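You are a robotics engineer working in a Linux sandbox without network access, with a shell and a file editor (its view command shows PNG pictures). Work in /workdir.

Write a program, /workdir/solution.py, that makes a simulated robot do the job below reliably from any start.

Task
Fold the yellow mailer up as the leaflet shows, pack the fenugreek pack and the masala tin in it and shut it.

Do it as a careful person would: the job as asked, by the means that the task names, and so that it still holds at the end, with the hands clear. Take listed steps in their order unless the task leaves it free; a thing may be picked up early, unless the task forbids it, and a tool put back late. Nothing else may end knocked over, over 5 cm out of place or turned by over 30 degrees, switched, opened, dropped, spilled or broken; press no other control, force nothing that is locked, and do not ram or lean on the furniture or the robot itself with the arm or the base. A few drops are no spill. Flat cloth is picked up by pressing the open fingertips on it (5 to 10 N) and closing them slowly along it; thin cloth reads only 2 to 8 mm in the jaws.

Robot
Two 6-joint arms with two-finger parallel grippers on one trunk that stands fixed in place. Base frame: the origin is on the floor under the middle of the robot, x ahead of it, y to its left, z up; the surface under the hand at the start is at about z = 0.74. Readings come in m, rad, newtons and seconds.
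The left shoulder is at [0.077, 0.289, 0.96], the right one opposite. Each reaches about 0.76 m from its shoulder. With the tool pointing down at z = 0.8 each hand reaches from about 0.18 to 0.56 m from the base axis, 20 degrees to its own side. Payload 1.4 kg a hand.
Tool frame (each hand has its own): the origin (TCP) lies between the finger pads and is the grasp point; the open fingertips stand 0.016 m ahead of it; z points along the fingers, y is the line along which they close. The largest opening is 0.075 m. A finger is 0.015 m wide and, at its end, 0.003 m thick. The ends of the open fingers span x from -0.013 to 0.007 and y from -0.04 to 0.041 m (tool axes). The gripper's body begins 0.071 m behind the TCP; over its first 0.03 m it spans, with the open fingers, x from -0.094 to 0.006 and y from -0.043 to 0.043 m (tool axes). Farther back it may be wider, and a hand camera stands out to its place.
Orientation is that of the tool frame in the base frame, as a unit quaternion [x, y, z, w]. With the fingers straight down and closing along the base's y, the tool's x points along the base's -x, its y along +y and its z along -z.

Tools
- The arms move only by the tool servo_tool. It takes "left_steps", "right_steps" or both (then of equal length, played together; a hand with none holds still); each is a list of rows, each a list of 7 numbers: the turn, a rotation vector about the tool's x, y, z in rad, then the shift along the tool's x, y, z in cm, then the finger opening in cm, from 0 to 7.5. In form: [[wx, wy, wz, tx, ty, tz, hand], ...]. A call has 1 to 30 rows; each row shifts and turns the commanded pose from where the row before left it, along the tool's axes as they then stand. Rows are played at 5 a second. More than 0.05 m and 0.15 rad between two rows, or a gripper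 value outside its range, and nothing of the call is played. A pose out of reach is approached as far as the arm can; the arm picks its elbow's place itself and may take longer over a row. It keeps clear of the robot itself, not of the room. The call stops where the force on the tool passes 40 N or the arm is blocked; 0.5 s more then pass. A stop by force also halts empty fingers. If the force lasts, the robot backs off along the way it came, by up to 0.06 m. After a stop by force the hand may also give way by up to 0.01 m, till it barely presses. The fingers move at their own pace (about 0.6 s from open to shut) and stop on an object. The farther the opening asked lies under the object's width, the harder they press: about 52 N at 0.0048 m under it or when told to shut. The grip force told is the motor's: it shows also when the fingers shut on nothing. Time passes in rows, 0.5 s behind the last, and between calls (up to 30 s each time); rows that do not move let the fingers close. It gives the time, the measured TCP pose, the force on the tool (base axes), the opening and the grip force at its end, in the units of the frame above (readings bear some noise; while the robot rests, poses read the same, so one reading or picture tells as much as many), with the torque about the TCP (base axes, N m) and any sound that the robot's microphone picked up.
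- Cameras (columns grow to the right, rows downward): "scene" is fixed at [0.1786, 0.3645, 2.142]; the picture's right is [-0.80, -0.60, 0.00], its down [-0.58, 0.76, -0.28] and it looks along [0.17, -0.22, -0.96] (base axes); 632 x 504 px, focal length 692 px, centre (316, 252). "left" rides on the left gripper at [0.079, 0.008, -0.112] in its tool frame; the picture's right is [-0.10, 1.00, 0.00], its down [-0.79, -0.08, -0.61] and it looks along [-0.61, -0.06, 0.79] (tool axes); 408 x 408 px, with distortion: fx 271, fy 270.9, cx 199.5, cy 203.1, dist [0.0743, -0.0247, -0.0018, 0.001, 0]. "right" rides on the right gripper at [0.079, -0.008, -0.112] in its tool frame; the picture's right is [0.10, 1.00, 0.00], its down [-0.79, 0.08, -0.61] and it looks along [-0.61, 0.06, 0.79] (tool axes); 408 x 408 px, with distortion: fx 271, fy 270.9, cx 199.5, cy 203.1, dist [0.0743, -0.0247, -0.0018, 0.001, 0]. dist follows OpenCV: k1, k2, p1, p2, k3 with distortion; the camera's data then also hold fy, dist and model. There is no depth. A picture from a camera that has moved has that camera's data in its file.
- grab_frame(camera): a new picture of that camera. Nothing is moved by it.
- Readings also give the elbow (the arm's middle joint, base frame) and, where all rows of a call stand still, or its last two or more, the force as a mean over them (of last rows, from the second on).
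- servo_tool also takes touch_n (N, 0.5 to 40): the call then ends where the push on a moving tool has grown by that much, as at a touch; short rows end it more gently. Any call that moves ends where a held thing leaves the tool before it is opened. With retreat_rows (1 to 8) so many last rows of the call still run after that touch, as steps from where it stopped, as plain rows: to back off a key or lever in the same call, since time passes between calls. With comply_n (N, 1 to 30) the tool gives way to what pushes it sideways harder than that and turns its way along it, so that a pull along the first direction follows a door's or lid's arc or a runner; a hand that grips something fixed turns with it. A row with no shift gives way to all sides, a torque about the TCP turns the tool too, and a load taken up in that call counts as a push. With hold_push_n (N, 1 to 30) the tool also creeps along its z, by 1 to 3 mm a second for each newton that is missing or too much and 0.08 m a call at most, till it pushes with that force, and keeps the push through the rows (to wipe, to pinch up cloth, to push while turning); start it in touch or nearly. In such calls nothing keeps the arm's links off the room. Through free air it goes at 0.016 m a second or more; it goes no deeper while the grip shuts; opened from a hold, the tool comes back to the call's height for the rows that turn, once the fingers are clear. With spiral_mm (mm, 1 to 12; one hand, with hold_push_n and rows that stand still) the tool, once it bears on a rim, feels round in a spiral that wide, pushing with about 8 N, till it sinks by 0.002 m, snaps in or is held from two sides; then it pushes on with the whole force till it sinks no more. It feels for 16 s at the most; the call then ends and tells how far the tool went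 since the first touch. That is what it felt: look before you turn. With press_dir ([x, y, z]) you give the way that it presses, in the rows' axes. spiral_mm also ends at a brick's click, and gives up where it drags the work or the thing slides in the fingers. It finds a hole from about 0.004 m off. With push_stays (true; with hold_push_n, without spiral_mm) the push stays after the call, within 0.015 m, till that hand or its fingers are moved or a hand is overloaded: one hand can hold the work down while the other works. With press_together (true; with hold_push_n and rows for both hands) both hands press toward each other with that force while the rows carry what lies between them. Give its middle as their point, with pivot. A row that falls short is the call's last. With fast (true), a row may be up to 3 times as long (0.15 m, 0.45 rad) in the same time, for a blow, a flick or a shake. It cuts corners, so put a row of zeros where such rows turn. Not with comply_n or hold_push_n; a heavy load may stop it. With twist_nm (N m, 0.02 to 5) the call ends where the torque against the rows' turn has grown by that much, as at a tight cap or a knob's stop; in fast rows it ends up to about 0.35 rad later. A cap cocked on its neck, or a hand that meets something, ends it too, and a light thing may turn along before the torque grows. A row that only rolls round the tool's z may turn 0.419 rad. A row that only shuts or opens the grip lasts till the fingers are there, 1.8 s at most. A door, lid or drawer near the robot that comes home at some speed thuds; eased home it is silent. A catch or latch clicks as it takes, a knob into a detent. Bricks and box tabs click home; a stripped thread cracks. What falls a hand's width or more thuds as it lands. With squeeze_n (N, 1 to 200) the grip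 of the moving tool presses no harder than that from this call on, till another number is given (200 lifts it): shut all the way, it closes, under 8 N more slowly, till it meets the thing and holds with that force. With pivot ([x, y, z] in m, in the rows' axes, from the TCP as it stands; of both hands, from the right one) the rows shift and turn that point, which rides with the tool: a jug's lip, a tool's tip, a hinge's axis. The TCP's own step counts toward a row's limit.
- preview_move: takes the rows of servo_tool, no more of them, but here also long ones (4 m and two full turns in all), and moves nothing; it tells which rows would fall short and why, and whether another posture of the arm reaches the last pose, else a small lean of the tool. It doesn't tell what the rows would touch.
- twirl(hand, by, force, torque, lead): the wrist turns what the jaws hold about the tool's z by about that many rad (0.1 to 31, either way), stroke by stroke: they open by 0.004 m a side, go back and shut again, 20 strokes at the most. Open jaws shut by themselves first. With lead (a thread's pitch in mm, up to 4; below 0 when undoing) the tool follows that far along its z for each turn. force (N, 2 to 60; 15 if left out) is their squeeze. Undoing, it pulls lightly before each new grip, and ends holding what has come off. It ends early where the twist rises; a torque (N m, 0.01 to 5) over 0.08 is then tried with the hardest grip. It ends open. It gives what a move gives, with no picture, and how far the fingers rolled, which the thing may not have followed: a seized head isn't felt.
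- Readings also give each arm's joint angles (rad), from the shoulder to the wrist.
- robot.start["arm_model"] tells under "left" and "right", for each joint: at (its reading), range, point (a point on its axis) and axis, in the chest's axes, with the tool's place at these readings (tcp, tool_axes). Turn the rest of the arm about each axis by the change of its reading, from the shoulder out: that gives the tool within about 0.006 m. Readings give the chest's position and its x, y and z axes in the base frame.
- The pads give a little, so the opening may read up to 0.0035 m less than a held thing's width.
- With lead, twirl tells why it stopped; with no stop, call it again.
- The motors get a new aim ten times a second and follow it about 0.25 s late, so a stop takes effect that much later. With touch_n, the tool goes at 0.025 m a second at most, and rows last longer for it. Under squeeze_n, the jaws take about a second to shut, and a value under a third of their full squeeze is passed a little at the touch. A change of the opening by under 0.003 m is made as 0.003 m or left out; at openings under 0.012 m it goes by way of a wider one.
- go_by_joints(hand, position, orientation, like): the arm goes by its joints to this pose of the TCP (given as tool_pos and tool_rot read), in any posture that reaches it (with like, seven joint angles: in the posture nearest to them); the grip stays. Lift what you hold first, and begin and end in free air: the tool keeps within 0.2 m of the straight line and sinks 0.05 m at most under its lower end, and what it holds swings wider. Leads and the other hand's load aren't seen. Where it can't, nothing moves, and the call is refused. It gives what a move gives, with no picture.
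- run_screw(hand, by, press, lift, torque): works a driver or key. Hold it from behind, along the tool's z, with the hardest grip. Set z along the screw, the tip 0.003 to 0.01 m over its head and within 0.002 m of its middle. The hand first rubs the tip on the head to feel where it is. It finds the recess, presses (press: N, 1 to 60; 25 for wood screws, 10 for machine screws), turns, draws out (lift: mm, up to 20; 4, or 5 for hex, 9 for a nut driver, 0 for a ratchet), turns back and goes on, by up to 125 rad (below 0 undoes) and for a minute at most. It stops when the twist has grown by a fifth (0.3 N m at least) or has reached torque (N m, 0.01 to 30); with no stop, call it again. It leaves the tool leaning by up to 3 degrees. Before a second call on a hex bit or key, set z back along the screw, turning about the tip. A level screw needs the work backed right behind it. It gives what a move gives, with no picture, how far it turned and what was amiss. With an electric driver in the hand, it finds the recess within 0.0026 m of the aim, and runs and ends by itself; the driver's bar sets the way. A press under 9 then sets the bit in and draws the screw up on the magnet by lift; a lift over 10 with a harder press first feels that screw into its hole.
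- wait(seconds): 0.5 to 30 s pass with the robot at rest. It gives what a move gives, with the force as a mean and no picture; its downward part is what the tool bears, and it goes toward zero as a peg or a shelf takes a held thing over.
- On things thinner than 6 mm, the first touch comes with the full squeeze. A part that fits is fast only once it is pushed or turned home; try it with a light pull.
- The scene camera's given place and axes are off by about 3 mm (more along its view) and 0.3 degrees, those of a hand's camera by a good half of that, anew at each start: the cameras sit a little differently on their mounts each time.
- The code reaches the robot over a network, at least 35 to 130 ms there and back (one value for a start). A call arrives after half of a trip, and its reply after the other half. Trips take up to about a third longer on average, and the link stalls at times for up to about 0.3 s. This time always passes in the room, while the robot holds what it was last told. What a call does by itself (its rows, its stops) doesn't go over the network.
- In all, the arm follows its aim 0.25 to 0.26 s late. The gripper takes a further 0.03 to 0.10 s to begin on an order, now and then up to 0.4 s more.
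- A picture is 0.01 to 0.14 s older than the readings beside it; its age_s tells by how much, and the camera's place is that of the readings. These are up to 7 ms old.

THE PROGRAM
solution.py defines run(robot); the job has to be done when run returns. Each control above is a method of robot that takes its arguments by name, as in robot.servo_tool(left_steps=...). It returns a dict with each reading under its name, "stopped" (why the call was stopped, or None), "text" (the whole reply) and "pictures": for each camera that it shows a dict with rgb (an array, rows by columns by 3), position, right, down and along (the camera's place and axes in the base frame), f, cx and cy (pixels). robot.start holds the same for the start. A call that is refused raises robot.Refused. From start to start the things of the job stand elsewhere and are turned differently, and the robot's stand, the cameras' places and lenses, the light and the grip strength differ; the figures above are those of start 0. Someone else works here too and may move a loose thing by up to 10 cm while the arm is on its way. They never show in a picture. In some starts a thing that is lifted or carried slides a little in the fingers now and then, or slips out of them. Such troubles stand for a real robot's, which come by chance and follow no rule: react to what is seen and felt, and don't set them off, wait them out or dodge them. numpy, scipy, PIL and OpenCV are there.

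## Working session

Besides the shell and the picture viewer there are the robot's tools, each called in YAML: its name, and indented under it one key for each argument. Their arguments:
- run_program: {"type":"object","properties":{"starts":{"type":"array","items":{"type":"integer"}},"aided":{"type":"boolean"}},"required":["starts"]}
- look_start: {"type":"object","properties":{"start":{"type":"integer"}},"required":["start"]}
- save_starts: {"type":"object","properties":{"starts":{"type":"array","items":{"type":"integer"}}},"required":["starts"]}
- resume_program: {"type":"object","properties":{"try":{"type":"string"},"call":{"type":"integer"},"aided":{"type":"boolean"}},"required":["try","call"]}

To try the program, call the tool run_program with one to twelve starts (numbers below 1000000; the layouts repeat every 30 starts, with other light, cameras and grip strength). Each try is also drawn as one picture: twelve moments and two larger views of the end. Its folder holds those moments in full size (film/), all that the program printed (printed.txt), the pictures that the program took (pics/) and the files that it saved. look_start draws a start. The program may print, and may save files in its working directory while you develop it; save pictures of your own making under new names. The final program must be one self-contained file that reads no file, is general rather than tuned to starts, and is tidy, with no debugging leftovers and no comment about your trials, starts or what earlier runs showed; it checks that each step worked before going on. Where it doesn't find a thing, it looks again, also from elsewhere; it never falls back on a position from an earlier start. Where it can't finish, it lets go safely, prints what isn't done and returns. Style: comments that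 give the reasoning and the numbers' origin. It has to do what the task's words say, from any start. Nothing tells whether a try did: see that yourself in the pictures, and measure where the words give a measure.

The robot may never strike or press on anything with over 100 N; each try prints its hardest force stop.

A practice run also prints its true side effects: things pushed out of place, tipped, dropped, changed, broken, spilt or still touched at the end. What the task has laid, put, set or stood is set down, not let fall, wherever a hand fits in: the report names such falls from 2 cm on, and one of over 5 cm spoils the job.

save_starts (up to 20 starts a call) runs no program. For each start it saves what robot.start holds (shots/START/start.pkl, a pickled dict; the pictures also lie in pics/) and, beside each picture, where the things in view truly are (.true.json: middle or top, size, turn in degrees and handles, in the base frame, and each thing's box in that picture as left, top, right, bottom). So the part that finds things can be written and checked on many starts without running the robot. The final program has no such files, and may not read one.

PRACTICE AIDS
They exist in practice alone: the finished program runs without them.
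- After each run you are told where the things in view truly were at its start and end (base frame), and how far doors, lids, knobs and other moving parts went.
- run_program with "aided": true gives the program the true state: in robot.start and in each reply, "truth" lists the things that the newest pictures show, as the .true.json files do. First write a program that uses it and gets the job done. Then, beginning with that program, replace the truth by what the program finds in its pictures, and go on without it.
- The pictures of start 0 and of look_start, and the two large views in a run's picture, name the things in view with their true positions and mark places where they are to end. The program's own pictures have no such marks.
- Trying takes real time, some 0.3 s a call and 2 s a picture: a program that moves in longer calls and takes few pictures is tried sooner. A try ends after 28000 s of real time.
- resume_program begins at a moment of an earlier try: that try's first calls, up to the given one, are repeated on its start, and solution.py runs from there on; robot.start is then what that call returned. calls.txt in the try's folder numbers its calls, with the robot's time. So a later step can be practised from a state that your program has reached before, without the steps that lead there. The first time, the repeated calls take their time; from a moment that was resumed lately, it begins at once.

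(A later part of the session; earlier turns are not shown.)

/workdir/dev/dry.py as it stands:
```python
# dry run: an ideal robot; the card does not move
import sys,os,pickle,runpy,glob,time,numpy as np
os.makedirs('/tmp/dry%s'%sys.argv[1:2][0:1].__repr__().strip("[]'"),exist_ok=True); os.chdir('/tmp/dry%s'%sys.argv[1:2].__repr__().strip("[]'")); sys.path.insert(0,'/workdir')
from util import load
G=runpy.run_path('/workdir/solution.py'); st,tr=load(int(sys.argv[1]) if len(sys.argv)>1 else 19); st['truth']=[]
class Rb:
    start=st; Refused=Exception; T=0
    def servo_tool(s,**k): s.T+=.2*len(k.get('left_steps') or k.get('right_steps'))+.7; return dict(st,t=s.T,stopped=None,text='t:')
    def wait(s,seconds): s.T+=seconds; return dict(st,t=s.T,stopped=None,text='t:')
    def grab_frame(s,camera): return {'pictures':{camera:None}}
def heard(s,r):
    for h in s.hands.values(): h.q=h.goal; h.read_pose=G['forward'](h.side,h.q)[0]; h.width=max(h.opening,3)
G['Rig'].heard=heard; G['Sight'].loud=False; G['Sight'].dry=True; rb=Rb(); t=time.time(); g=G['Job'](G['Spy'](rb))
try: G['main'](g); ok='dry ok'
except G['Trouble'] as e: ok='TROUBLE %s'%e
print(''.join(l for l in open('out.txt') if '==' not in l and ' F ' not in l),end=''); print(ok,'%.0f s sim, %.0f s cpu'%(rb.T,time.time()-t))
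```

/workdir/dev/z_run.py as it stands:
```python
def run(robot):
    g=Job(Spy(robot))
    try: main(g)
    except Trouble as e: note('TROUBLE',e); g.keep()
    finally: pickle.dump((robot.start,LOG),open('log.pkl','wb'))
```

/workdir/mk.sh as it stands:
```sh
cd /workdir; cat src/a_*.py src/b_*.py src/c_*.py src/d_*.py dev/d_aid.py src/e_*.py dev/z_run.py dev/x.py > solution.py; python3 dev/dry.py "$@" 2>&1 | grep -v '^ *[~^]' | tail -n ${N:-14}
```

```bash
cd /workdir; sh mk.sh 0; cat src/d_sight.py
```

```text
-- left wall top (18, (8, 9), 70.5, 3.5)
plan 1.80 left room 47 [-196 8 15 h-90 l21,-0]
-- right wall top (18, (8, 9), 70.5, 3.5)
plan 1.52 left room 40 [196 -8 15 h-81 l-19,-24]
-- right wing (16, (9, 9), 58, 4)
drag [400. 164. -64.] [ 340.  200. -105.]
plan 1.89 left room 43 [110 203 14 h-86 l-21,-12]
-- front wall (16, (9, 13), 66, 4)
drag [ 340.  200. -105.] [ 380.  240. -135.]
plan 2.00 left room 42 [-35 -88 14 h-4 l12,21]
dry ok 193 s sim, 6 s cpu
# ---------------------------------------------------------------- pictures
def project(picture, local):
    """Pixels of points given in the camera's axes."""
    x, y = np.moveaxis(local[..., :2] / np.maximum(local[..., 2:], 1e-3), -1, 0)
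    if picture.get('dist') is not None:
        k1, k2, p1, p2, k3 = picture['dist']
        r2 = np.minimum(x * x + y * y, 1.6)
        gain = 1 + k1 * r2 + k2 * r2 ** 2 + k3 * r2 ** 3
        x, y = x * gain + 2 * p1 * x * y + p2 * (r2 + 2 * x * x), y * gain + p1 * (r2 + 2 * y * y) + 2 * p2 * x * y
    return np.stack([picture['f'] * x + picture['cx'], picture.get('fy', picture['f']) * y + picture['cy']], -1)


def sample(image, pixels):
    pixels = np.asarray(pixels, np.float32).reshape(-1, pixels.shape[-2], 2)
    return cv2.remap(image, pixels, None, cv2.INTER_LINEAR)


def disc(radius):
    return cv2.getStructuringElement(cv2.MORPH_ELLIPSE, (2 * radius + 1,) * 2)


def camera_pose(picture):
    axes = Rotation.from_matrix(np.array([picture[key] for key in ('right', 'down', 'along')]).T).as_matrix()
    return frame(axes, np.array(picture['position']) * 1000)


def hand_parts(opening):
    """Convex pieces of the hand, each as its corners."""
    sections = finger_points(opening).reshape(2, len(FINGER), 4, 3)
    return [finger[i:i + 2].reshape(-1, 3) for finger in sections for i in range(len(FINGER) - 1)] \
        + list(CORNERS.reshape(len(BLOCKS), 8, 3))


class View:
    """A picture with its camera's pose; seen is 1 where neither arm is in the way."""

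    def __init__(self, picture, hands, rider=None):
        self.picture, self.pose, self.rider = picture, camera_pose(picture), rider
        if rider:
            self.pose = rider.pose() @ shift(rider.seat) @ inverse(rider.read_pose) @ self.pose
        self.colour = cv2.GaussianBlur(picture['rgb'].astype(np.float32), (0, 0), 0.6)
        red, green, blue = np.moveaxis(self.colour, -1, 0)
        self.yellow = np.clip((np.minimum(red, green * 1.25) - blue) / (np.maximum(red, green) * 0.6 + 90), 0, 1)
        hidden = np.zeros(red.shape, np.uint8)
        for hand in hands:
            parts = [moved(hand.pose(), part) for part in hand_parts(hand.width)]
            if hand is rider:
                parts = parts[:-len(BLOCKS) + 1]
                hidden[300:] = 1
            else:
                joints = hand.placed(hand.q)[1]
                ball = unit(lattice(-np.ones(3), np.ones(3), 0.7)) * 55
                parts += [np.vstack([a + ball, b + ball]) for a, b in zip(joints, joints[1:])]
            for part in parts:
                local = moved(inverse(self.pose), part)
                local = local[local[:, 2] > 15]
                if len(local):
                    cv2.fillConvexPoly(hidden, cv2.convexHull(project(picture, local).round().astype(np.int32)), 1)
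        self.seen = 1 - cv2.dilate(hidden, disc(7 if rider else 4)).astype(np.float32)
        self.layers = np.dstack([self.yellow, np.log(red + green + 30), self.seen])
        self.pivot = (rider.pose() if rider else self.pose)[:3, 3]
        self.doubt = rider.spread() if rider else np.eye(6) / 1e6

    def pixels(self, points):
        return project(self.picture, moved(inverse(self.pose), points))


def fingertip(view, near):
    """Pixel of the dark point that juts up into a light patch of the picture, or None."""
    (x, y), zoom = near.round().astype(int), 4
    patch = cv2.resize(view.picture['rgb'][y - 16:y + 24, x - 16:x + 16, :2].mean(-1).astype(np.float32), None,
                       fx=zoom, fy=zoom, interpolation=cv2.INTER_CUBIC)
    dark, light = np.percentile(patch, 3), np.median(patch[:20])
    mask = cv2.morphologyEx((patch < (dark + light) / 2).astype(np.uint8), cv2.MORPH_OPEN, np.ones((7, 7), np.uint8))
    labels = cv2.connectedComponents(mask)[1]
    rows, columns = np.nonzero(labels == np.bincount(labels[-1], minlength=2)[1:].argmax() + 1)
    if light - dark < 50 or not len(rows) or rows.min() < 2:
        return None
    return np.array([x - 16.5 + (columns[rows < rows.min() + 4 * zoom].mean() + 0.5) / zoom, y - 16.5 + rows.min() / zoom])


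def seat_of(view):
    """How far a hand's camera sits from its given place (tool axes), by where it sees the open fingertips; or None."""
    hand = view.rider
    mount = inverse(hand.read_pose) @ camera_pose(view.picture)
    tips = np.array([(6.5, s * (hand.width / 2 + 1.5), 15.3) for s in (-1, 1)])

    def pixels(seat):
        return project(view.picture, moved(inverse(mount), tips - seat))

    found = [fingertip(view, near) for near in pixels(np.zeros(3))]
    if any(one is None for one in found):
        return None
    fit = least_squares(lambda seat: (pixels(seat) - found).ravel(), np.zeros(3))
    return fit.x if abs(fit.fun).max() < 1.2 and abs(fit.x).max() < 7 else None


# ---------------------------------------------------------------- the table
CELL, FIRST_CELL = 4, np.array([100, -700])
CELLS = np.stack(np.meshgrid(np.arange(100, 900, CELL), np.arange(-700, 800, CELL), indexing='ij'), -1)


def from_above(view, image, height=0):
    return sample(image, view.pixels(flat(CELLS) + (TABLE + height) * Z))


def cell_of(points):
    index = np.round((points[..., :2] - FIRST_CELL) / CELL).astype(int)
    return tuple(np.moveaxis(np.clip(index, 0, np.array(CELLS.shape[:2]) - 1), -1, 0))


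def footprint(outlines, place, shape=CELLS.shape[:2], first=FIRST_CELL):
    mask = np.zeros(shape, np.uint8)
    for outline in outlines:
        corners = (moved(lying(*place), flat(outline))[:, 1::-1] - first[::-1]) / CELL
        cv2.fillConvexPoly(mask, np.round(corners * 16).astype(np.int32), 1, shift=4)
    return mask


def best_match(image, outlines, holes, yaws):
    """(score, place) of the shape that is most like 1 in an image from above, with -1 in its holes and around it."""
    half, best = int(np.linalg.norm(np.vstack(outlines), axis=1).max() / CELL) + 5, (-1, None)
    image = np.pad(image, half)
    for yaw in yaws:
        whole, hole = (footprint(shapes, (0, 0, yaw), (2 * half + 1,) * 2, np.full(2, -half * CELL)).astype(np.float32)
                       for shapes in (outlines, holes))
        inner = whole - hole
        around = cv2.dilate(whole, disc(3)) - inner
        pattern = (inner / inner.sum() - around / around.sum()) / 2
        _, score, _, (j, i) = cv2.minMaxLoc(cv2.matchTemplate(image, pattern, cv2.TM_CCORR))
        best = max(best, (score, (*CELLS[i, j], yaw)))
    return best[0], np.array(best[1], float)


def find_blank(view):
    yellow = from_above(view, (view.yellow * 5 - 1.5).clip(-1, 1) * view.seen)
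    return best_match(yellow, list(OUTLINE.values()), [], range(-180, 180, 4))


def rectangle(length, width):
    return np.array([(-1, -1), (1, -1), (1, 1), (-1, 1)]) * (length, width) / 2


PACK, TIN = 'fenugreek pack', 'masala tin'
# Length, width and height; the white label's length and width; weights of log red, green and blue that pick out the colour.
ITEMS = {PACK: ((110, 54, 18), (92, 37), [(-1, 1, 0), (0, 2, -2)]), TIN: ((85, 52, 18), (68, 34), [(1, -2, 1), (1, 0, -1)])}
BOARD = 9


def hue(view, name):
    """1 where a picture has an item's colour, -1 where it has not."""
    shade = np.log(view.colour + 10)
    light = (view.colour.min(-1) > 70) & (view.yellow < 0.2)
    grey = np.median(shade[light], axis=0) if light.any() else 0
    return (((shade - grey) @ np.float32(ITEMS[name][2]).T).min(-1) * 6 - 1).clip(-1, 1)


def find_item(view, name, foot=BOARD):
    size, label, _ = ITEMS[name]
    image = from_above(view, hue(view, name) * view.seen, foot + size[2])
    return best_match(image, [rectangle(*size[:2])], [rectangle(*label)], range(-90, 90, 6))


class Ground:
    """Where the table ends in front, where it is free, and how high the things on it may stand."""

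    def __init__(self, view, box, items):
        blank = cv2.dilate(footprint(OUTLINE.values(), place_of(box)), disc(3))
        known = from_above(view, view.seen) > 0.99
        colour = cv2.GaussianBlur(np.log(from_above(view, view.colour) + 10), (0, 0), 1)
        tint = colour - np.median(colour[known & (cv2.dilate(blank, disc(6)) > blank)], axis=0)
        # The bare table changes only slowly in brightness, under soft shadows, and hardly at all in tint.
        busy = (np.hypot(*np.gradient(colour.mean(-1))) > 0.04) | (np.ptp(tint, axis=-1) > 0.25)
        plain = cv2.morphologyEx((known & ~busy) | blank, cv2.MORPH_OPEN, disc(3))
        labels = cv2.connectedComponents(plain, connectivity=4)[1]
        free = labels == labels[cell_of(box[:3, 3])]
        bright = free & (tint.mean(-1) > -0.4)
        first = bright.argmax(0)
        columns = np.flatnonzero(bright.any(0) & known[np.maximum(first - 5, 0), range(len(first))])
        self.edge = min(np.percentile(np.r_[CELLS[first[columns], 0, 0], box[0, 3]], 30) - 8, box[0, 3] - 90)
        front = CELLS[..., 0] < self.edge + 25
        self.margin = cv2.distanceTransform((free | front).astype(np.uint8), cv2.DIST_L2, 3) * CELL
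        things = cv2.morphologyEx((known & busy & ~free & ~front).astype(np.uint8), cv2.MORPH_CLOSE, disc(5))
        # The board with what lies on it stands 27 mm high, cloths and the leaflet's lower part up to 120 mm.
        low = np.min([np.linalg.norm(CELLS - place[:2], axis=-1) for place in items], 0) < 115
        self.height = cv2.dilate(cv2.morphologyEx(things, cv2.MORPH_OPEN, disc(3)) * np.where(low, 28, 120).astype(np.uint8), disc(2))

    def above(self, points):
        """How far points lie above the things on the table."""
        height = self.height[cell_of(points)]
        return np.where(height > 0, points[..., 2] - TABLE - height, 99)

    def bears(self, box, angles):
        """Whether the box can lie there: its floor on the table and all of it clear of other things."""
        points = moved(box, cloud(angles)[::3])
        corners = moved(box, flat(OUTLINE['floor']))
        return (corners[..., 0].min(-1) > self.edge - 10) & (self.margin[cell_of(points)].min(-1) > 3)


# ---------------------------------------------------------------- fitting the box to pictures
SLOTS = [anticlockwise([(s * 94, t * 18), (s * 100, t * 18), (s * 100, t * 45), (s * 94, t * 45)])[::-1]
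         for s in (1, -1) for t in (1, -1)]


def lineage(name):
    return [name] + lineage(PANELS[name][0]) if PANELS[name][0] else []


def edge_table():
    """Points on the panels' outlines, their outward normals, their panels and the panel joined there (-1: cut edge)."""
    rows = []
    for name, outline in [*OUTLINE.items(), *(('floor', slot) for slot in SLOTS)]:
        for point, normal in zip(*rim(outline, 5)):
            u, v = abs(point[0]), point[1]
            # The thumb notch and the locking tabs are not in the outlines.
            if (u < 12 and v < -120) or (u > 234 and 16 < abs(v) < 47):
                continue
            joined = [INDEX[to] for to in NAMES if to != name and outside(to, point + normal) < 0]
            rows.append((point, normal, INDEX[name], (joined + [-1])[0] if outline is OUTLINE[name] else -1))
    return [np.array(column) for column in zip(*rows)]


EDGE_POINT, EDGE_NORMAL, EDGE_PANEL, EDGE_JOINED = edge_table()
RIDES_ON = np.array([[to in lineage(name) for to in NAMES] for name in NAMES])
CREASE_POINT, _, CREASE_AXIS = map(np.array, zip(*[crease(name) for name in NAMES[1:2] + NAMES[1:]]))


def first_hit(panels, eye, rays):
    """For each ray, the panel that it meets first (-1: none) and how far away."""
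    far = np.full((len(NAMES) + 1, len(rays)), 1e6, np.float32)
    for i, name in enumerate(NAMES):
        start, way = moved(inverse(panels[i]), eye), rays @ panels[i, :3, :3]
        run = (HALF * np.sign(start[2]) - start[2]) / (way[:, 2] + 1e-9)
        far[i + 1] = np.where((run > 0) & (outside(name, start + way * run[:, None]) < 0), run, 2e6)
    return far.argmin(0) - 1, far.min(0)


class Fit:
    """The box's place, its creases' angles and the errors of the cameras' poses, fitted to the card's edges.
    x holds them in this order, the errors as a turn (degrees) about each view's pivot and a shift (mm)."""

    def __init__(self, views, place, angles, spreads):
        self.views = views
        self.prior = np.r_[place, [angles.get(name, 0) for name in NAMES], np.zeros(6 * len(views))]
        self.weight = np.linalg.inv(block_diag(np.diag(np.square(spreads) + 1e-6), *(view.doubt for view in views)))
        self.x = self.prior.copy()

    def error(self, k):
        return slice(3 + len(NAMES) + 6 * k, 9 + len(NAMES) + 6 * k)

    def angles(self):
        return dict(zip(NAMES[1:], self.x[4:]))

    def panels(self):
        return lying(*self.x[:3]) @ folded(self.angles())

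    def camera(self, k):
        view, error = self.views[k], self.x[self.error(k)]
        return shift(view.pivot + error[3:]) @ frame(from_rotvec(np.radians(error[:3]))) @ shift(-view.pivot) @ view.pose

    def edges(self, k, panels):
        """The edges that a view should show: their panels, their points on the face turned to the camera, the way
        out across them, and whether more card lies beyond."""
        view, camera = self.views[k], self.camera(k)
        eye, normals = camera[:3, 3], panels[:, :3, 2]
        face = np.sign(((eye - panels[:, :3, 3]) * normals).sum(1))
        spots = EDGE_POINT + np.outer(face[EDGE_PANEL], HALF * Z)
        rays = unit(carried(panels, EDGE_PANEL, spots) - eye)
        local = rays @ camera[:3, :3]
        some = np.flatnonzero((local[:, 2] > 0.55) & (abs((rays * normals[EDGE_PANEL]).sum(1)) > 0.05)
                              & (sample(view.seen, project(view.picture, local)[None])[0] > 0.9))
        rays, own, joined = rays[some], EDGE_PANEL[some], EDGE_JOINED[some]
        outward = (panels[own, :3, :3] @ EDGE_NORMAL[some, :, None])[..., 0]
        across = unit(np.cross(np.cross(normals[own], outward), rays))
        across *= np.sign((across * outward).sum(1, keepdims=True))
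        steps = np.array([-0.6, 1.2, 3])[:, None, None] / view.picture['f']
        inner, near, beyond = first_hit(panels, eye, (rays + across * steps).reshape(-1, 3))[0].reshape(3, -1)
        # Between panels that lie nearly parallel there is no step in the shading.
        alike = (beyond >= 0) & (abs((normals[own] * normals[beyond]).sum(1)) > cos(22))
        good = (inner == own) & ((near == beyond) | (near < 0)) & ~alike & ~((joined == beyond) & (joined > own))
        return own[good], spots[some][good], across[good], beyond[good] >= 0

    def measure(self, k, panels, edges, reach):
        """Where the picture has these edges (pixels outward), how clear they are there (0 to 1), and how many pixels
        a millimetre in each direction makes."""
        view, back, (own, spots, across, inside) = self.views[k], inverse(self.camera(k)), edges
        points = carried(panels, own, spots)
        pixels, *nudged = project(view.picture, moved(back, points + np.vstack([np.zeros(3), np.eye(3)])[:, None]))
        rates = np.stack([one - pixels for one in nudged], 1)
        normal = unit((rates * across[..., None]).sum(1))
        steps = np.arange(-reach - 1.5, reach + 1.6, 0.5)
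        yellow, shade, seen = np.moveaxis(sample(view.layers, pixels[:, None] + normal[:, None] * steps[:, None]), -1, 0)
        step = np.where(inside[:, None], abs(shade[:, :-4] - shade[:, 4:]) / 0.12 * (np.maximum(yellow[:, :-4], yellow[:, 4:]) > 0.3),
                        (yellow[:, :-4] - yellow[:, 4:]) / 0.2 * (yellow[:, 4:] < 0.45))
        step *= (seen[:, :-4] > 0.9) & (seen[:, 4:] > 0.9)
        before, here, after, steps = step[:, :-2], step[:, 1:-1], step[:, 2:], steps[3:-3]
        peaks = np.where((here >= before) & (here >= after), np.minimum(here, 1.5 + 0.1 * here), 0)
        rows, best = np.arange(len(own)), (peaks * np.exp(-0.5 * (steps / reach) ** 2)).argmax(1)
        a, b, c = before[rows, best], here[rows, best], after[rows, best]
        found = steps[best] + 0.5 * np.clip(0.5 * (a - c) / np.minimum(a - 2 * b + c, -1e-6), -1, 1)
        return found, np.clip(peaks[rows, best] * 1.6 - 0.6, 0, 1), (rates * normal[:, None]).sum(-1), points

    def slopes(self, k, panels, own, rate, points):
        """How many pixels outward each edge point moves for each entry of x."""
        slopes, moment = np.zeros((len(own), len(self.x))), np.cross(points, rate)
        hinges, axes = carried(panels, np.arange(len(NAMES)), CREASE_POINT), (panels[:, :3, :3] @ CREASE_AXIS[..., None])[..., 0]
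        slopes[:, :2] = rate[:, :2]
        slopes[:, 2] = np.radians(np.cross(points - panels[0, :3, 3], rate)[:, 2])
        slopes[:, 3:3 + len(NAMES)] = np.radians(moment @ axes.T - rate @ np.cross(axes, hinges).T) * RIDES_ON[own]
        slopes[:, self.error(k)] = -np.c_[np.radians(np.cross(points - self.views[k].pivot, rate)), rate]
        return slopes

    def refine(self, reaches):
        """Draw the model's edges onto the pictures', searching less far each time."""
        for turn_, reach in enumerate(reaches):
            panels = self.panels()
            if turn_ % 2 == 0:
                shown = [self.edges(k, panels) for k in range(len(self.views))]
            rows = []
            for k, edges in enumerate(shown):
                if len(edges[0]):
                    found, clear, rate, points = self.measure(k, panels, edges, reach)
                    # The card's outline is known to about half a millimetre, a picture's edge to a third of a pixel.
                    noise = np.hypot(max(0.35, reach / 6), np.linalg.norm(rate, axis=1) * 0.5) * np.where(edges[3], 1.5, 1)
                    rows.append((self.slopes(k, panels, edges[0], rate, points), found, clear, noise, np.full(len(found), k), edges[0]))
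            if not rows:
                raise Trouble('the box is out of sight')
            slopes, found, clear, noise, self.view_of, self.panel_of = map(np.concatenate, zip(*rows))
            change = np.zeros(len(self.x))
            for slack in (4, 2, 1.5, 1.5):
                # Neighbouring points share their errors, so that some six of them count as one.
                trust = clear / (1 + ((found - slopes @ change) / noise / slack) ** 2) / noise ** 2 / 6
                self.sureness = slopes.T @ (slopes * trust[:, None]) + self.weight
                change = np.linalg.solve(self.sureness, slopes.T @ (trust * found) + self.weight @ (self.prior - self.x))
            self.x = self.x + change
            self.miss = found - slopes @ change
            self.met = clear * (abs(self.miss) < 1 + 1.5 * noise)
        return self
```

run_program:
  starts: [0,5,10,21,3,8]
  aided: true

```text
start 0: the program ran to its end; ended at 381 s after 242 calls; force stops 0; side effects: none; picture: runs/071_start0/film.png
truly, at the start (base frame, m): yellow mailer middle [0.398, 0.166, 0.741], turned -63.0 degrees; fenugreek pack middle [0.498, -0.222, 0.758], turned -40.0 degrees; yellow mailer inside top [0.402, 0.168, 0.743], turned -63.0 degrees; masala tin middle [0.438, -0.294, 0.758], turned -40.0 degrees; yellow mailer front wall middle [0.316, 0.124, 0.741], turned to 0.0 degrees (shut 90.0, open 0.0); yellow mailer right front ear middle [0.374, 0.011, 0.741], turned to -0.0 degrees (shut 90.0, open 0.0); yellow mailer left front ear middle [0.259, 0.238, 0.741], turned to -0.0 degrees (shut 90.0, open 0.0); yellow mailer right outer wall middle [0.459, 0.046, 0.741], turned to 0.0 degrees (shut 90.0, open 0.0); yellow mailer left outer wall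 middle [0.338, 0.287, 0.741], turned to 0.0 degrees (shut 90.0, open 0.0); yellow mailer back wall middle [0.482, 0.208, 0.741], turned to -0.0 degrees (shut 90.0, open 0.0); yellow mailer right wall top middle [0.475, 0.015, 0.741], turned to 0.0 degrees (shut 90.0, open 0.0); yellow mailer left wall top middle [0.322, 0.318, 0.741], turned to 0.0 degrees (shut 90.0, open 0.0); yellow mailer right inner wall middle [0.491, -0.016, 0.741], turned to 0.0 degrees (shut 90.0, open 0.0); yellow mailer right back ear middle [0.538, 0.094, 0.741], turned to 0.0 degrees (shut 90.0, open 0.0); yellow mailer left inner wall middle [0.306, 0.348, 0.741], turned to 0.0 degrees (shut 90.0, open 0.0); yellow mailer left back ear middle [0.423, 0.321, 0.741], turned to 0.0 degrees (shut 90.0, open 0.0)
truly, at the end (base frame, m): yellow mailer middle [0.411, 0.161, 0.742], turned -63.0 degrees; fenugreek pack middle [0.498, -0.222, 0.758], turned -40.0 degrees; yellow mailer inside top [0.415, 0.163, 0.743], turned -63.0 degrees; masala tin middle [0.438, -0.294, 0.758], turned -40.0 degrees; yellow mailer left inner wall middle [0.318, 0.342, 0.746], turned to 7.9 degrees (shut 90.0, open 0.0); yellow mailer left wall top middle [0.333, 0.312, 0.742], turned to 0.3 degrees (shut 90.0, open 0.0); yellow mailer left outer wall middle [0.349, 0.281, 0.742], turned to 0.0 degrees (shut 90.0, open 0.0); yellow mailer left back ear middle [0.434, 0.316, 0.742], turned to 0.0 degrees (shut 90.0, open 0.0); yellow mailer right front ear middle [0.391, 0.007, 0.755], turned to 0.0 degrees (shut 90.0, open 0.0); yellow mailer left front ear middle [0.274, 0.234, 0.755], turned to 0.0 degrees (shut 90.0, open 0.0); yellow mailer right wall top middle [0.489, 0.01, 0.742], turned to -0.0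 degrees (shut 90.0, open 0.0); yellow mailer right outer wall middle [0.473, 0.041, 0.742], turned to 0.0 degrees (shut 90.0, open 0.0); yellow mailer right inner wall middle [0.505, -0.02, 0.742], turned to 0.0 degrees (shut 90.0, open 0.0); yellow mailer left lid wing middle [0.523, 0.349, 0.742], turned to 0.0 degrees (shut 90.0, open 0.0); yellow mailer front wall middle [0.331, 0.12, 0.755], turned to 25.5 degrees (shut 90.0, open 0.0); yellow mailer right back ear middle [0.551, 0.09, 0.742], turned to 0.0 degrees (shut 90.0, open 0.0)
truly, parts that move: yellow mailer front wall turns from 90 (shut) to 0 (open) degrees: 0 at the start, -0.2 to 59 on the way, 25.5 at the end; yellow mailer right front ear turns from 90 (shut) to 0 (open) degrees: -0 at the start, -0 to -0 on the way, 0 at the end; yellow mailer left front ear turns from 90 (shut) to 0 (open) degrees: -0 at the start, -0 to -0 on the way, 0 at the end; yellow mailer right outer wall turns from 90 (shut) to 0 (open) degrees: 0 at the start, 0 to 0.1 on the way, 0 at the end; yellow mailer left outer wall turns from 90 (shut) to 0 (open) degrees: 0 at the start, 0 to 0 on the way, 0 at the end; yellow mailer back wall turns from 90 (shut) to 0 (open) degrees: -0 at the start, -0 to 0.2 on the way, -0 at the end; yellow mailer right wall top turns from 90 (shut) to 0 (open) degrees: 0 at the start, 0 to 0.7 on the way, -0 at the end; yellow mailer left wall top turns from 90 (shut) to 0 (open) degrees: 0 at the start, 0 to 14.9 on the way, 0.3 at the end

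start 5: the program ran to its end; ended at 356 s after 220 calls; force stops 0; side effects: none; picture: runs/071_start5/film.png
truly, at the start (base frame, m): yellow mailer middle [0.369, 0.042, 0.741], turned -112.0 degrees; fenugreek pack middle [0.512, -0.346, 0.758], turned -109.0 degrees; yellow mailer inside top [0.373, 0.04, 0.743], turned -112.0 degrees; masala tin middle [0.423, -0.316, 0.758], turned -109.0 degrees; yellow mailer front wall middle [0.283, 0.076, 0.741], turned to 0.0 degrees (shut 90.0, open 0.0); yellow mailer right front ear middle [0.237, -0.043, 0.741], turned to -0.0 degrees (shut 90.0, open 0.0); yellow mailer right outer wall middle [0.32, -0.084, 0.741], turned to 0.0 degrees (shut 90.0, open 0.0); yellow mailer left front ear middle [0.331, 0.194, 0.741], turned to -0.0 degrees (shut 90.0, open 0.0); yellow mailer right wall top middle [0.307, -0.116, 0.741], turned to 0.0 degrees (shut 90.0, open 0.0); yellow mailer left outer wall middle [0.419, 0.167, 0.741], turned to 0.0 degrees (shut 90.0, open 0.0); yellow mailer back wall middle [0.456, 0.008, 0.741], turned to -0.0 degrees (shut 90.0, open 0.0); yellow mailer right inner wall middle [0.294, -0.148, 0.741], turned to 0.0 degrees (shut 90.0, open 0.0); yellow mailer right back ear middle [0.408, -0.11, 0.741], turned to 0.0 degrees (shut 90.0, open 0.0); yellow mailer left wall top middle [0.432, 0.2, 0.741], turned to 0.0 degrees (shut 90.0, open 0.0); yellow mailer left back ear middle [0.502, 0.126, 0.741], turned to 0.0 degrees (shut 90.0, open 0.0); yellow mailer left inner wall middle [0.445, 0.232, 0.741], turned to 0.0 degrees (shut 90.0, open 0.0)
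truly, at the end (base frame, m): yellow mailer middle [0.376, 0.159, 0.742], turned -122.0 degrees; fenugreek pack middle [0.512, -0.346, 0.758], turned -109.0 degrees; yellow mailer inside top [0.379, 0.157, 0.743], turned -122.0 degrees; masala tin middle [0.423, -0.316, 0.758], turned -109.0 degrees; yellow mailer front wall middle [0.297, 0.209, 0.742], turned to 0.3 degrees (shut 90.0, open 0.0); yellow mailer left front ear middle [0.367, 0.316, 0.742], turned to 0.2 degrees (shut 90.0, open 0.0); yellow mailer left outer wall middle [0.448, 0.273, 0.742], turned to 0.1 degrees (shut 90.0, open 0.0); yellow mailer left wall top middle [0.467, 0.302, 0.742], turned to 7.8 degrees (shut 90.0, open 0.0); yellow mailer left inner wall middle [0.482, 0.327, 0.76], turned to 25.3 degrees (shut 90.0, open 0.0); yellow mailer right front ear middle [0.23, 0.101, 0.742], turned to 0.2 degrees (shut 90.0, open 0.0); yellow mailer back wall middle [0.454, 0.109, 0.742], turned to -0.0 degrees (shut 90.0, open 0.0); yellow mailer left back ear middle [0.522, 0.217, 0.742], turned to 0.1 degrees (shut 90.0, open 0.0); yellow mailer right outer wall middle [0.303, 0.045, 0.742], turned to 0.0 degrees (shut 90.0, open 0.0); yellow mailer right inner wall middle [0.266, -0.013, 0.742], turned to 0.0 degrees (shut 90.0, open 0.0); yellow mailer right back ear middle [0.385, 0.002, 0.742], turned to 0.3 degrees (shut 90.0, open 0.0); yellow mailer right wall top middle [0.285, 0.016, 0.742], turned to 0.3 degrees (shut 90.0, open 0.0)
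truly, parts that move: yellow mailer front wall turns from 90 (shut) to 0 (open) degrees: 0 at the start, 0 to 0.5 on the way, 0.3 at the end; yellow mailer right front ear turns from 90 (shut) to 0 (open) degrees: -0 at the start, -0 to 0.3 on the way, 0.2 at the end; yellow mailer right outer wall turns from 90 (shut) to 0 (open) degrees: 0 at the start, 0 to 0.5 on the way, 0 at the end; yellow mailer left front ear turns from 90 (shut) to 0 (open) degrees: -0 at the start, -0 to 0.2 on the way, 0.2 at the end; yellow mailer right wall top turns from 90 (shut) to 0 (open) degrees: 0 at the start, 0 to 0.4 on the way, 0.3 at the end; yellow mailer left outer wall turns from 90 (shut) to 0 (open) degrees: 0 at the start, -0.1 to 0.6 on the way, 0.1 at the end; yellow mailer back wall turns from 90 (shut) to 0 (open) degrees: -0 at the start, -0.1 to 0.9 on the way, -0 at the end; yellow mailer right inner wall turns from 90 (shut) to 0 (open) degrees: 0 at the start, -0.2 to 0.1 on the way, 0 at the end

start 10: the program ran to its end; ended at 350 s after 218 calls; force stops 1, the hardest at 40 N; side effects: none; picture: runs/071_start10/film.png
truly, at the start (base frame, m): yellow mailer middle [0.498, 0.187, 0.741], turned -65.0 degrees; fenugreek pack middle [0.527, -0.17, 0.758], turned -81.0 degrees; yellow mailer inside top [0.501, 0.188, 0.743], turned -65.0 degrees; masala tin middle [0.434, -0.185, 0.758], turned -81.0 degrees; yellow mailer left inner wall middle [0.411, 0.371, 0.741], turned to 0.0 degrees (shut 90.0, open 0.0); yellow mailer left wall top middle [0.425, 0.34, 0.741], turned to 0.0 degrees (shut 90.0, open 0.0); yellow mailer left front ear middle [0.36, 0.263, 0.741], turned to -0.0 degrees (shut 90.0, open 0.0); yellow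 mailer left outer wall middle [0.44, 0.309, 0.741], turned to 0.0 degrees (shut 90.0, open 0.0); yellow mailer left back ear middle [0.526, 0.341, 0.741], turned to 0.0 degrees (shut 90.0, open 0.0); bamboo board middle [0.48, -0.177, 0.744], turned -81.0 degrees
truly, at the end (base frame, m): yellow mailer middle [0.404, 0.295, 0.742], turned -126.0 degrees; fenugreek pack middle [0.527, -0.17, 0.758], turned -81.0 degrees; yellow mailer inside top [0.407, 0.293, 0.743], turned -126.0 degrees; masala tin middle [0.434, -0.185, 0.758], turned -81.0 degrees; yellow mailer right lid wing middle [0.487, 0.093, 0.748], turned to 15.1 degrees (shut 90.0, open 0.0); yellow mailer right back ear middle [0.403, 0.138, 0.742], turned to 0.3 degrees (shut 90.0, open 0.0); yellow mailer front wall middle [0.329, 0.349, 0.746], turned to 7.6 degrees (shut 90.0, open 0.0); yellow mailer right inner wall middle [0.284, 0.13, 0.742], turned to 0.0 degrees (shut 90.0, open 0.0); yellow mailer right wall top middle [0.304, 0.157, 0.742], turned to -0.0 degrees (shut 90.0, open 0.0); yellow mailer left front ear middle [0.405, 0.452, 0.746], turned to 0.2 degrees (shut 90.0, open 0.0); yellow mailer right outer wall middle [0.325, 0.186, 0.742], turned to 0.4 degrees (shut 90.0, open 0.0); yellow mailer lid middle [0.553, 0.187, 0.742], turned to -0.0 degrees (shut 90.0, open 0.0); yellow mailer back wall middle [0.479, 0.24, 0.742], turned to -0.1 degrees (shut 90.0, open 0.0); yellow mailer tuck flap middle [0.624, 0.135, 0.742], turned to 0.5 degrees (shut 90.0, open 0.0); bamboo board middle [0.48, -0.177, 0.744], turned -81.0 degrees; yellow mailer right front ear middle [0.255, 0.246, 0.745], turned to -0.0 degrees (shut 90.0, open 0.0)
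truly, parts that move: yellow mailer left inner wall turns from 90 (shut) to 0 (open) degrees: 0 at the start, -0.2 to 53.2 on the way, 27.6 at the end; yellow mailer left wall top turns from 90 (shut) to 0 (open) degrees: 0 at the start, -0.1 to 14.7 on the way, 0.9 at the end; yellow mailer left front ear turns from 90 (shut) to 0 (open) degrees: -0 at the start, -0 to 0.2 on the way, 0.2 at the end; yellow mailer left outer wall turns from 90 (shut) to 0 (open) degrees: 0 at the start, -0.1 to 0.8 on the way, 0.2 at the end; yellow mailer left back ear turns from 90 (shut) to 0 (open) degrees: 0 at the start, 0 to 0.1 on the way, 0 at the end; yellow mailer front wall turns from 90 (shut) to 0 (open) degrees: 0 at the start, 0 to 28.5 on the way, 7.6 at the end; yellow mailer left lid wing turns from 90 (shut) to 0 (open) degrees: 0 at the start, 0 to 0 on the way, 0 at the end; yellow mailer back wall turns from 90 (shut) to 0 (open) degrees: -0 at the start, -0.2 to 1.6 on the way, -0.1 at the end

start 21: the program ran to its end; ended at 316 s after 204 calls; force stops 1, the hardest at 44 N; side effects: none; picture: runs/071_start21/film.png
truly, at the start (base frame, m): yellow mailer middle [0.5, 0.269, 0.741], turned -87.0 degrees; fenugreek pack middle [0.585, -0.163, 0.758], turned -146.0 degrees; yellow mailer inside top [0.504, 0.269, 0.743], turned -87.0 degrees; masala tin middle [0.532, -0.085, 0.758], turned -146.0 degrees; yellow mailer front wall middle [0.407, 0.264, 0.741], turned to 0.0 degrees (shut 90.0, open 0.0); yellow mailer right front ear middle [0.415, 0.137, 0.741], turned to -0.0 degrees (shut 90.0, open 0.0); yellow mailer left front ear middle [0.402, 0.391, 0.741], turned to -0.0 degrees (shut 90.0, open 0.0); yellow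 mailer right outer wall middle [0.507, 0.134, 0.741], turned to 0.0 degrees (shut 90.0, open 0.0); yellow mailer left outer wall middle [0.494, 0.403, 0.741], turned to 0.0 degrees (shut 90.0, open 0.0); yellow mailer right wall top middle [0.508, 0.099, 0.741], turned to 0.0 degrees (shut 90.0, open 0.0); yellow mailer left wall top middle [0.492, 0.438, 0.741], turned to 0.0 degrees (shut 90.0, open 0.0); yellow mailer right inner wall middle [0.51, 0.065, 0.741], turned to 0.0 degrees (shut 90.0, open 0.0); yellow mailer left inner wall middle [0.49, 0.472, 0.741], turned to 0.0 degrees (shut 90.0, open 0.0); yellow mailer back wall middle [0.593, 0.273, 0.741], turned to -0.0 degrees (shut 90.0, open 0.0); yellow mailer right back ear middle [0.598, 0.146, 0.741], turned to 0.0 degrees (shut 90.0, open 0.0); yellow mailer left back ear middle [0.586, 0.4, 0.741], turned to 0.0 degrees (shut 90.0, open 0.0)
truly, at the end (base frame, m): yellow mailer middle [0.436, 0.282, 0.741], turned -72.0 degrees; fenugreek pack middle [0.585, -0.163, 0.758], turned -146.0 degrees; yellow mailer inside top [0.44, 0.283, 0.743], turned -72.0 degrees; masala tin middle [0.532, -0.085, 0.758], turned -146.0 degrees; yellow mailer right wall top middle [0.488, 0.12, 0.742], turned to 0.1 degrees (shut 90.0, open 0.0); yellow mailer right inner wall middle [0.498, 0.087, 0.742], turned to -0.1 degrees (shut 90.0, open 0.0); yellow mailer right outer wall middle [0.477, 0.153, 0.742], turned to 0.0 degrees (shut 90.0, open 0.0); yellow mailer right front ear middle [0.388, 0.132, 0.744], turned to 0.2 degrees (shut 90.0, open 0.0); yellow mailer right back ear middle [0.562, 0.188, 0.742], turned to 0.1 degrees (shut 90.0, open 0.0); yellow mailer left front ear middle [0.31, 0.375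, 0.744], turned to 0.0 degrees (shut 90.0, open 0.0); yellow mailer left inner wall middle [0.373, 0.476, 0.744], turned to -1.4 degrees (shut 90.0, open 0.0); yellow mailer left wall top middle [0.384, 0.443, 0.742], turned to 4.3 degrees (shut 90.0, open 0.0); yellow mailer left outer wall middle [0.395, 0.41, 0.742], turned to 0.0 degrees (shut 90.0, open 0.0); yellow mailer front wall middle [0.348, 0.253, 0.744], turned to 5.3 degrees (shut 90.0, open 0.0); yellow mailer right lid wing middle [0.648, 0.228, 0.742], turned to 0.4 degrees (shut 90.0, open 0.0); yellow mailer back wall middle [0.525, 0.31, 0.742], turned to 0.0 degrees (shut 90.0, open 0.0)
truly, parts that move: yellow mailer front wall turns from 90 (shut) to 0 (open) degrees: 0 at the start, 0 to 23.8 on the way, 5.3 at the end; yellow mailer right front ear turns from 90 (shut) to 0 (open) degrees: -0 at the start, -0 to 0.2 on the way, 0.2 at the end; yellow mailer left front ear turns from 90 (shut) to 0 (open) degrees: -0 at the start, -0 to -0 on the way, 0 at the end; yellow mailer right outer wall turns from 90 (shut) to 0 (open) degrees: 0 at the start, 0 to 0.1 on the way, 0 at the end; yellow mailer left outer wall turns from 90 (shut) to 0 (open) degrees: 0 at the start, -0.1 to 0 on the way, 0 at the end; yellow mailer right wall top turns from 90 (shut) to 0 (open) degrees: 0 at the start, 0 to 9 on the way, 0.1 at the end; yellow mailer left wall top turns from 90 (shut) to 0 (open) degrees: 0 at the start, 0 to 19.4 on the way, 4.3 at the end; yellow mailer right inner wall turns from 90 (shut) to 0 (open) degrees: 0 at the start, -0.2 to 9 on the way, -0.1 at the end

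start 3: the program ran to its end; ended at 301 s after 184 calls; force stops 1, the hardest at 40 N; side effects: none; picture: runs/071_start3/film.png
truly, at the start (base frame, m): yellow mailer middle [0.4, 0.069, 0.741], turned -68.0 degrees; fenugreek pack middle [0.519, -0.301, 0.758], turned 84.0 degrees; yellow mailer inside top [0.404, 0.071, 0.743], turned -68.0 degrees; masala tin middle [0.612, -0.311, 0.758], turned 84.0 degrees; yellow mailer front wall middle [0.314, 0.035, 0.741], turned to 0.0 degrees (shut 90.0, open 0.0); yellow mailer left front ear middle [0.267, 0.153, 0.741], turned to -0.0 degrees (shut 90.0, open 0.0); yellow mailer left outer wall middle [0.349, 0.195, 0.741], turned to 0.0 degrees (shut 90.0, open 0.0); yellow mailer right front ear middle [0.362, -0.083, 0.741], turned to -0.0 degrees (shut 90.0, open 0.0); yellow mailer left wall top middle [0.336, 0.227, 0.741], turned to 0.0 degrees (shut 90.0, open 0.0); yellow mailer back wall middle [0.486, 0.104, 0.741], turned to -0.0 degrees (shut 90.0, open 0.0); yellow mailer right outer wall middle [0.45, -0.056, 0.741], turned to 0.0 degrees (shut 90.0, open 0.0); yellow mailer left inner wall middle [0.324, 0.259, 0.741], turned to 0.0 degrees (shut 90.0, open 0.0); yellow mailer left back ear middle [0.437, 0.222, 0.741], turned to 0.0 degrees (shut 90.0, open 0.0); yellow mailer right wall top middle [0.463, -0.088, 0.741], turned to 0.0 degrees (shut 90.0, open 0.0); yellow mailer right back ear middle [0.532, -0.015, 0.741], turned to 0.0 degrees (shut 90.0, open 0.0); yellow mailer right inner wall middle [0.476, -0.12, 0.741], turned to 0.0 degrees (shut 90.0, open 0.0)
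truly, at the end (base frame, m): yellow mailer middle [0.402, 0.251, 0.742], turned -70.0 degrees; fenugreek pack middle [0.519, -0.301, 0.758], turned 84.0 degrees; yellow mailer inside top [0.406, 0.252, 0.743], turned -70.0 degrees; masala tin middle [0.612, -0.311, 0.758], turned 84.0 degrees; yellow mailer front wall middle [0.315, 0.22, 0.742], turned to 0.0 degrees (shut 90.0, open 0.0); yellow mailer right front ear middle [0.359, 0.1, 0.742], turned to 0.1 degrees (shut 90.0, open 0.0); yellow mailer right outer wall middle [0.448, 0.124, 0.742], turned to 0.0 degrees (shut 90.0, open 0.0); yellow mailer left front ear middle [0.273, 0.34, 0.742], turned to 0.0 degrees (shut 90.0, open 0.0); yellow mailer right wall top middle [0.459, 0.091, 0.742], turned to 5.8 degrees (shut 90.0, open 0.0); yellow mailer left outer wall middle [0.356, 0.378, 0.742], turned to 0.0 degrees (shut 90.0, open 0.0); yellow mailer back wall middle [0.49, 0.282, 0.742], turned to -0.0 degrees (shut 90.0, open 0.0); yellow mailer right inner wall middle [0.471, 0.059, 0.745], turned to -0.7 degrees (shut 90.0, open 0.0); yellow mailer right back ear middle [0.531, 0.162, 0.742], turned to 0.0 degrees (shut 90.0, open 0.0); yellow mailer left wall top middle [0.345, 0.411, 0.742], turned to -0.2 degrees (shut 90.0, open 0.0); yellow mailer left back ear middle [0.445, 0.402, 0.742], turned to 0.0 degrees (shut 90.0, open 0.0); yellow mailer left inner wall middle [0.334, 0.442, 0.751], turned to 18.1 degrees (shut 90.0, open 0.0)
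truly, parts that move: yellow mailer front wall turns from 90 (shut) to 0 (open) degrees: 0 at the start, 0 to 0.6 on the way, 0 at the end; yellow mailer left front ear turns from 90 (shut) to 0 (open) degrees: -0 at the start, -0 to 0.1 on the way, 0 at the end; yellow mailer left outer wall turns from 90 (shut) to 0 (open) degrees: 0 at the start, -0.1 to 0 on the way, 0 at the end; yellow mailer right front ear turns from 90 (shut) to 0 (open) degrees: -0 at the start, -0 to 0.1 on the way, 0.1 at the end; yellow mailer left wall top turns from 90 (shut) to 0 (open) degrees: 0 at the start, -0.2 to 14.5 on the way, -0.2 at the end; yellow mailer back wall turns from 90 (shut) to 0 (open) degrees: -0 at the start, -0 to -0 on the way, -0 at the end; yellow mailer right outer wall turns from 90 (shut) to 0 (open) degrees: 0 at the start, 0 to 0.6 on the way, 0 at the end; yellow mailer left inner wall turns from 90 (shut) to 0 (open) degrees: 0 at the start, -0.1 to 44.8 on the way, 18.1 at the end

start 8: the program ran to its end; ended at 318 s after 199 calls; force stops 0; side effects: none; picture: runs/071_start8/film.png
truly, at the start (base frame, m): yellow mailer middle [0.437, 0.282, 0.741], turned -67.0 degrees; fenugreek pack middle [0.509, -0.112, 0.758], turned -37.0 degrees; yellow mailer inside top [0.44, 0.283, 0.743], turned -67.0 degrees; masala tin middle [0.452, -0.186, 0.758], turned -37.0 degrees; yellow mailer front wall middle [0.351, 0.246, 0.741], turned to 0.0 degrees (shut 90.0, open 0.0); yellow mailer right front ear middle [0.401, 0.129, 0.741], turned to -0.0 degrees (shut 90.0, open 0.0); yellow mailer left front ear middle [0.303, 0.364, 0.741], turned to -0.0 degrees (shut 90.0, open 0.0); yellow mailer right outer wall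 middle [0.489, 0.157, 0.741], turned to 0.0 degrees (shut 90.0, open 0.0); yellow mailer left outer wall middle [0.385, 0.406, 0.741], turned to 0.0 degrees (shut 90.0, open 0.0); yellow mailer right wall top middle [0.502, 0.125, 0.741], turned to 0.0 degrees (shut 90.0, open 0.0); yellow mailer back wall middle [0.523, 0.318, 0.741], turned to -0.0 degrees (shut 90.0, open 0.0); yellow mailer left wall top middle [0.371, 0.438, 0.741], turned to 0.0 degrees (shut 90.0, open 0.0); yellow mailer right inner wall middle [0.515, 0.093, 0.741], turned to 0.0 degrees (shut 90.0, open 0.0); yellow mailer right back ear middle [0.57, 0.199, 0.741], turned to 0.0 degrees (shut 90.0, open 0.0); yellow t-shirt middle [0.633, -0.39, 0.772], its own corners (two of the hem, then the upper outer ends) [[0.554, -0.395, 0.741], [0.626, -0.387, 0.741], [0.682, -0.489, 0.741], [0.578, -0.313, 0.741]], the middle of its top edge [0.717, -0.413, 0.745], 21% lying open; yellow mailer left inner wall middle [0.358, 0.47, 0.741], turned to 0.0 degrees (shut 90.0, open 0.0)
truly, at the end (base frame, m): yellow mailer middle [0.367, 0.206, 0.742], turned -119.0 degrees; fenugreek pack middle [0.509, -0.112, 0.758], turned -37.0 degrees; yellow mailer inside top [0.37, 0.204, 0.743], turned -119.0 degrees; masala tin middle [0.452, -0.186, 0.758], turned -37.0 degrees; yellow mailer right back ear middle [0.384, 0.05, 0.742], turned to 0.2 degrees (shut 90.0, open 0.0); yellow mailer right lid wing middle [0.472, 0.015, 0.744], turned to 7.3 degrees (shut 90.0, open 0.0); yellow mailer left front ear middle [0.351, 0.361, 0.752], turned to 0.3 degrees (shut 90.0, open 0.0); yellow mailer right inner wall middle [0.267, 0.028, 0.744], turned to -1.2 degrees (shut 90.0, open 0.0); yellow mailer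 front wall middle [0.287, 0.251, 0.753], turned to 21.0 degrees (shut 90.0, open 0.0); yellow mailer right wall top middle [0.283, 0.058, 0.742], turned to 4.0 degrees (shut 90.0, open 0.0); yellow mailer right outer wall middle [0.3, 0.089, 0.742], turned to 0.0 degrees (shut 90.0, open 0.0); bamboo board middle [0.48, -0.149, 0.744], turned -37.0 degrees; yellow mailer left outer wall middle [0.433, 0.324, 0.742], turned to 0.1 degrees (shut 90.0, open 0.0); yellow mailer left inner wall middle [0.464, 0.38, 0.759], turned to 22.6 degrees (shut 90.0, open 0.0); yellow mailer left wall top middle [0.45, 0.354, 0.742], turned to 9.4 degrees (shut 90.0, open 0.0); yellow mailer back wall middle [0.448, 0.161, 0.742], turned to 0.0 degrees (shut 90.0, open 0.0)
truly, parts that move: yellow mailer front wall turns from 90 (shut) to 0 (open) degrees: 0 at the start, 0 to 51.3 on the way, 21 at the end; yellow mailer right front ear turns from 90 (shut) to 0 (open) degrees: -0 at the start, -0 to 0.2 on the way, 0.2 at the end; yellow mailer left front ear turns from 90 (shut) to 0 (open) degrees: -0 at the start, -0 to 0.3 on the way, 0.3 at the end; yellow mailer right outer wall turns from 90 (shut) to 0 (open) degrees: 0 at the start, 0 to 0.2 on the way, 0 at the end; yellow mailer left outer wall turns from 90 (shut) to 0 (open) degrees: 0 at the start, -0.1 to 0.9 on the way, 0.1 at the end; yellow mailer right wall top turns from 90 (shut) to 0 (open) degrees: 0 at the start, 0 to 20.8 on the way, 4 at the end; yellow mailer back wall turns from 90 (shut) to 0 (open) degrees: -0 at the start, -0 to 1.7 on the way, 0 at the end; yellow mailer left wall top turns from 90 (shut) to 0 (open) degrees: 0 at the start, 0 to 26.4 on the way, 9.4 at the end
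```

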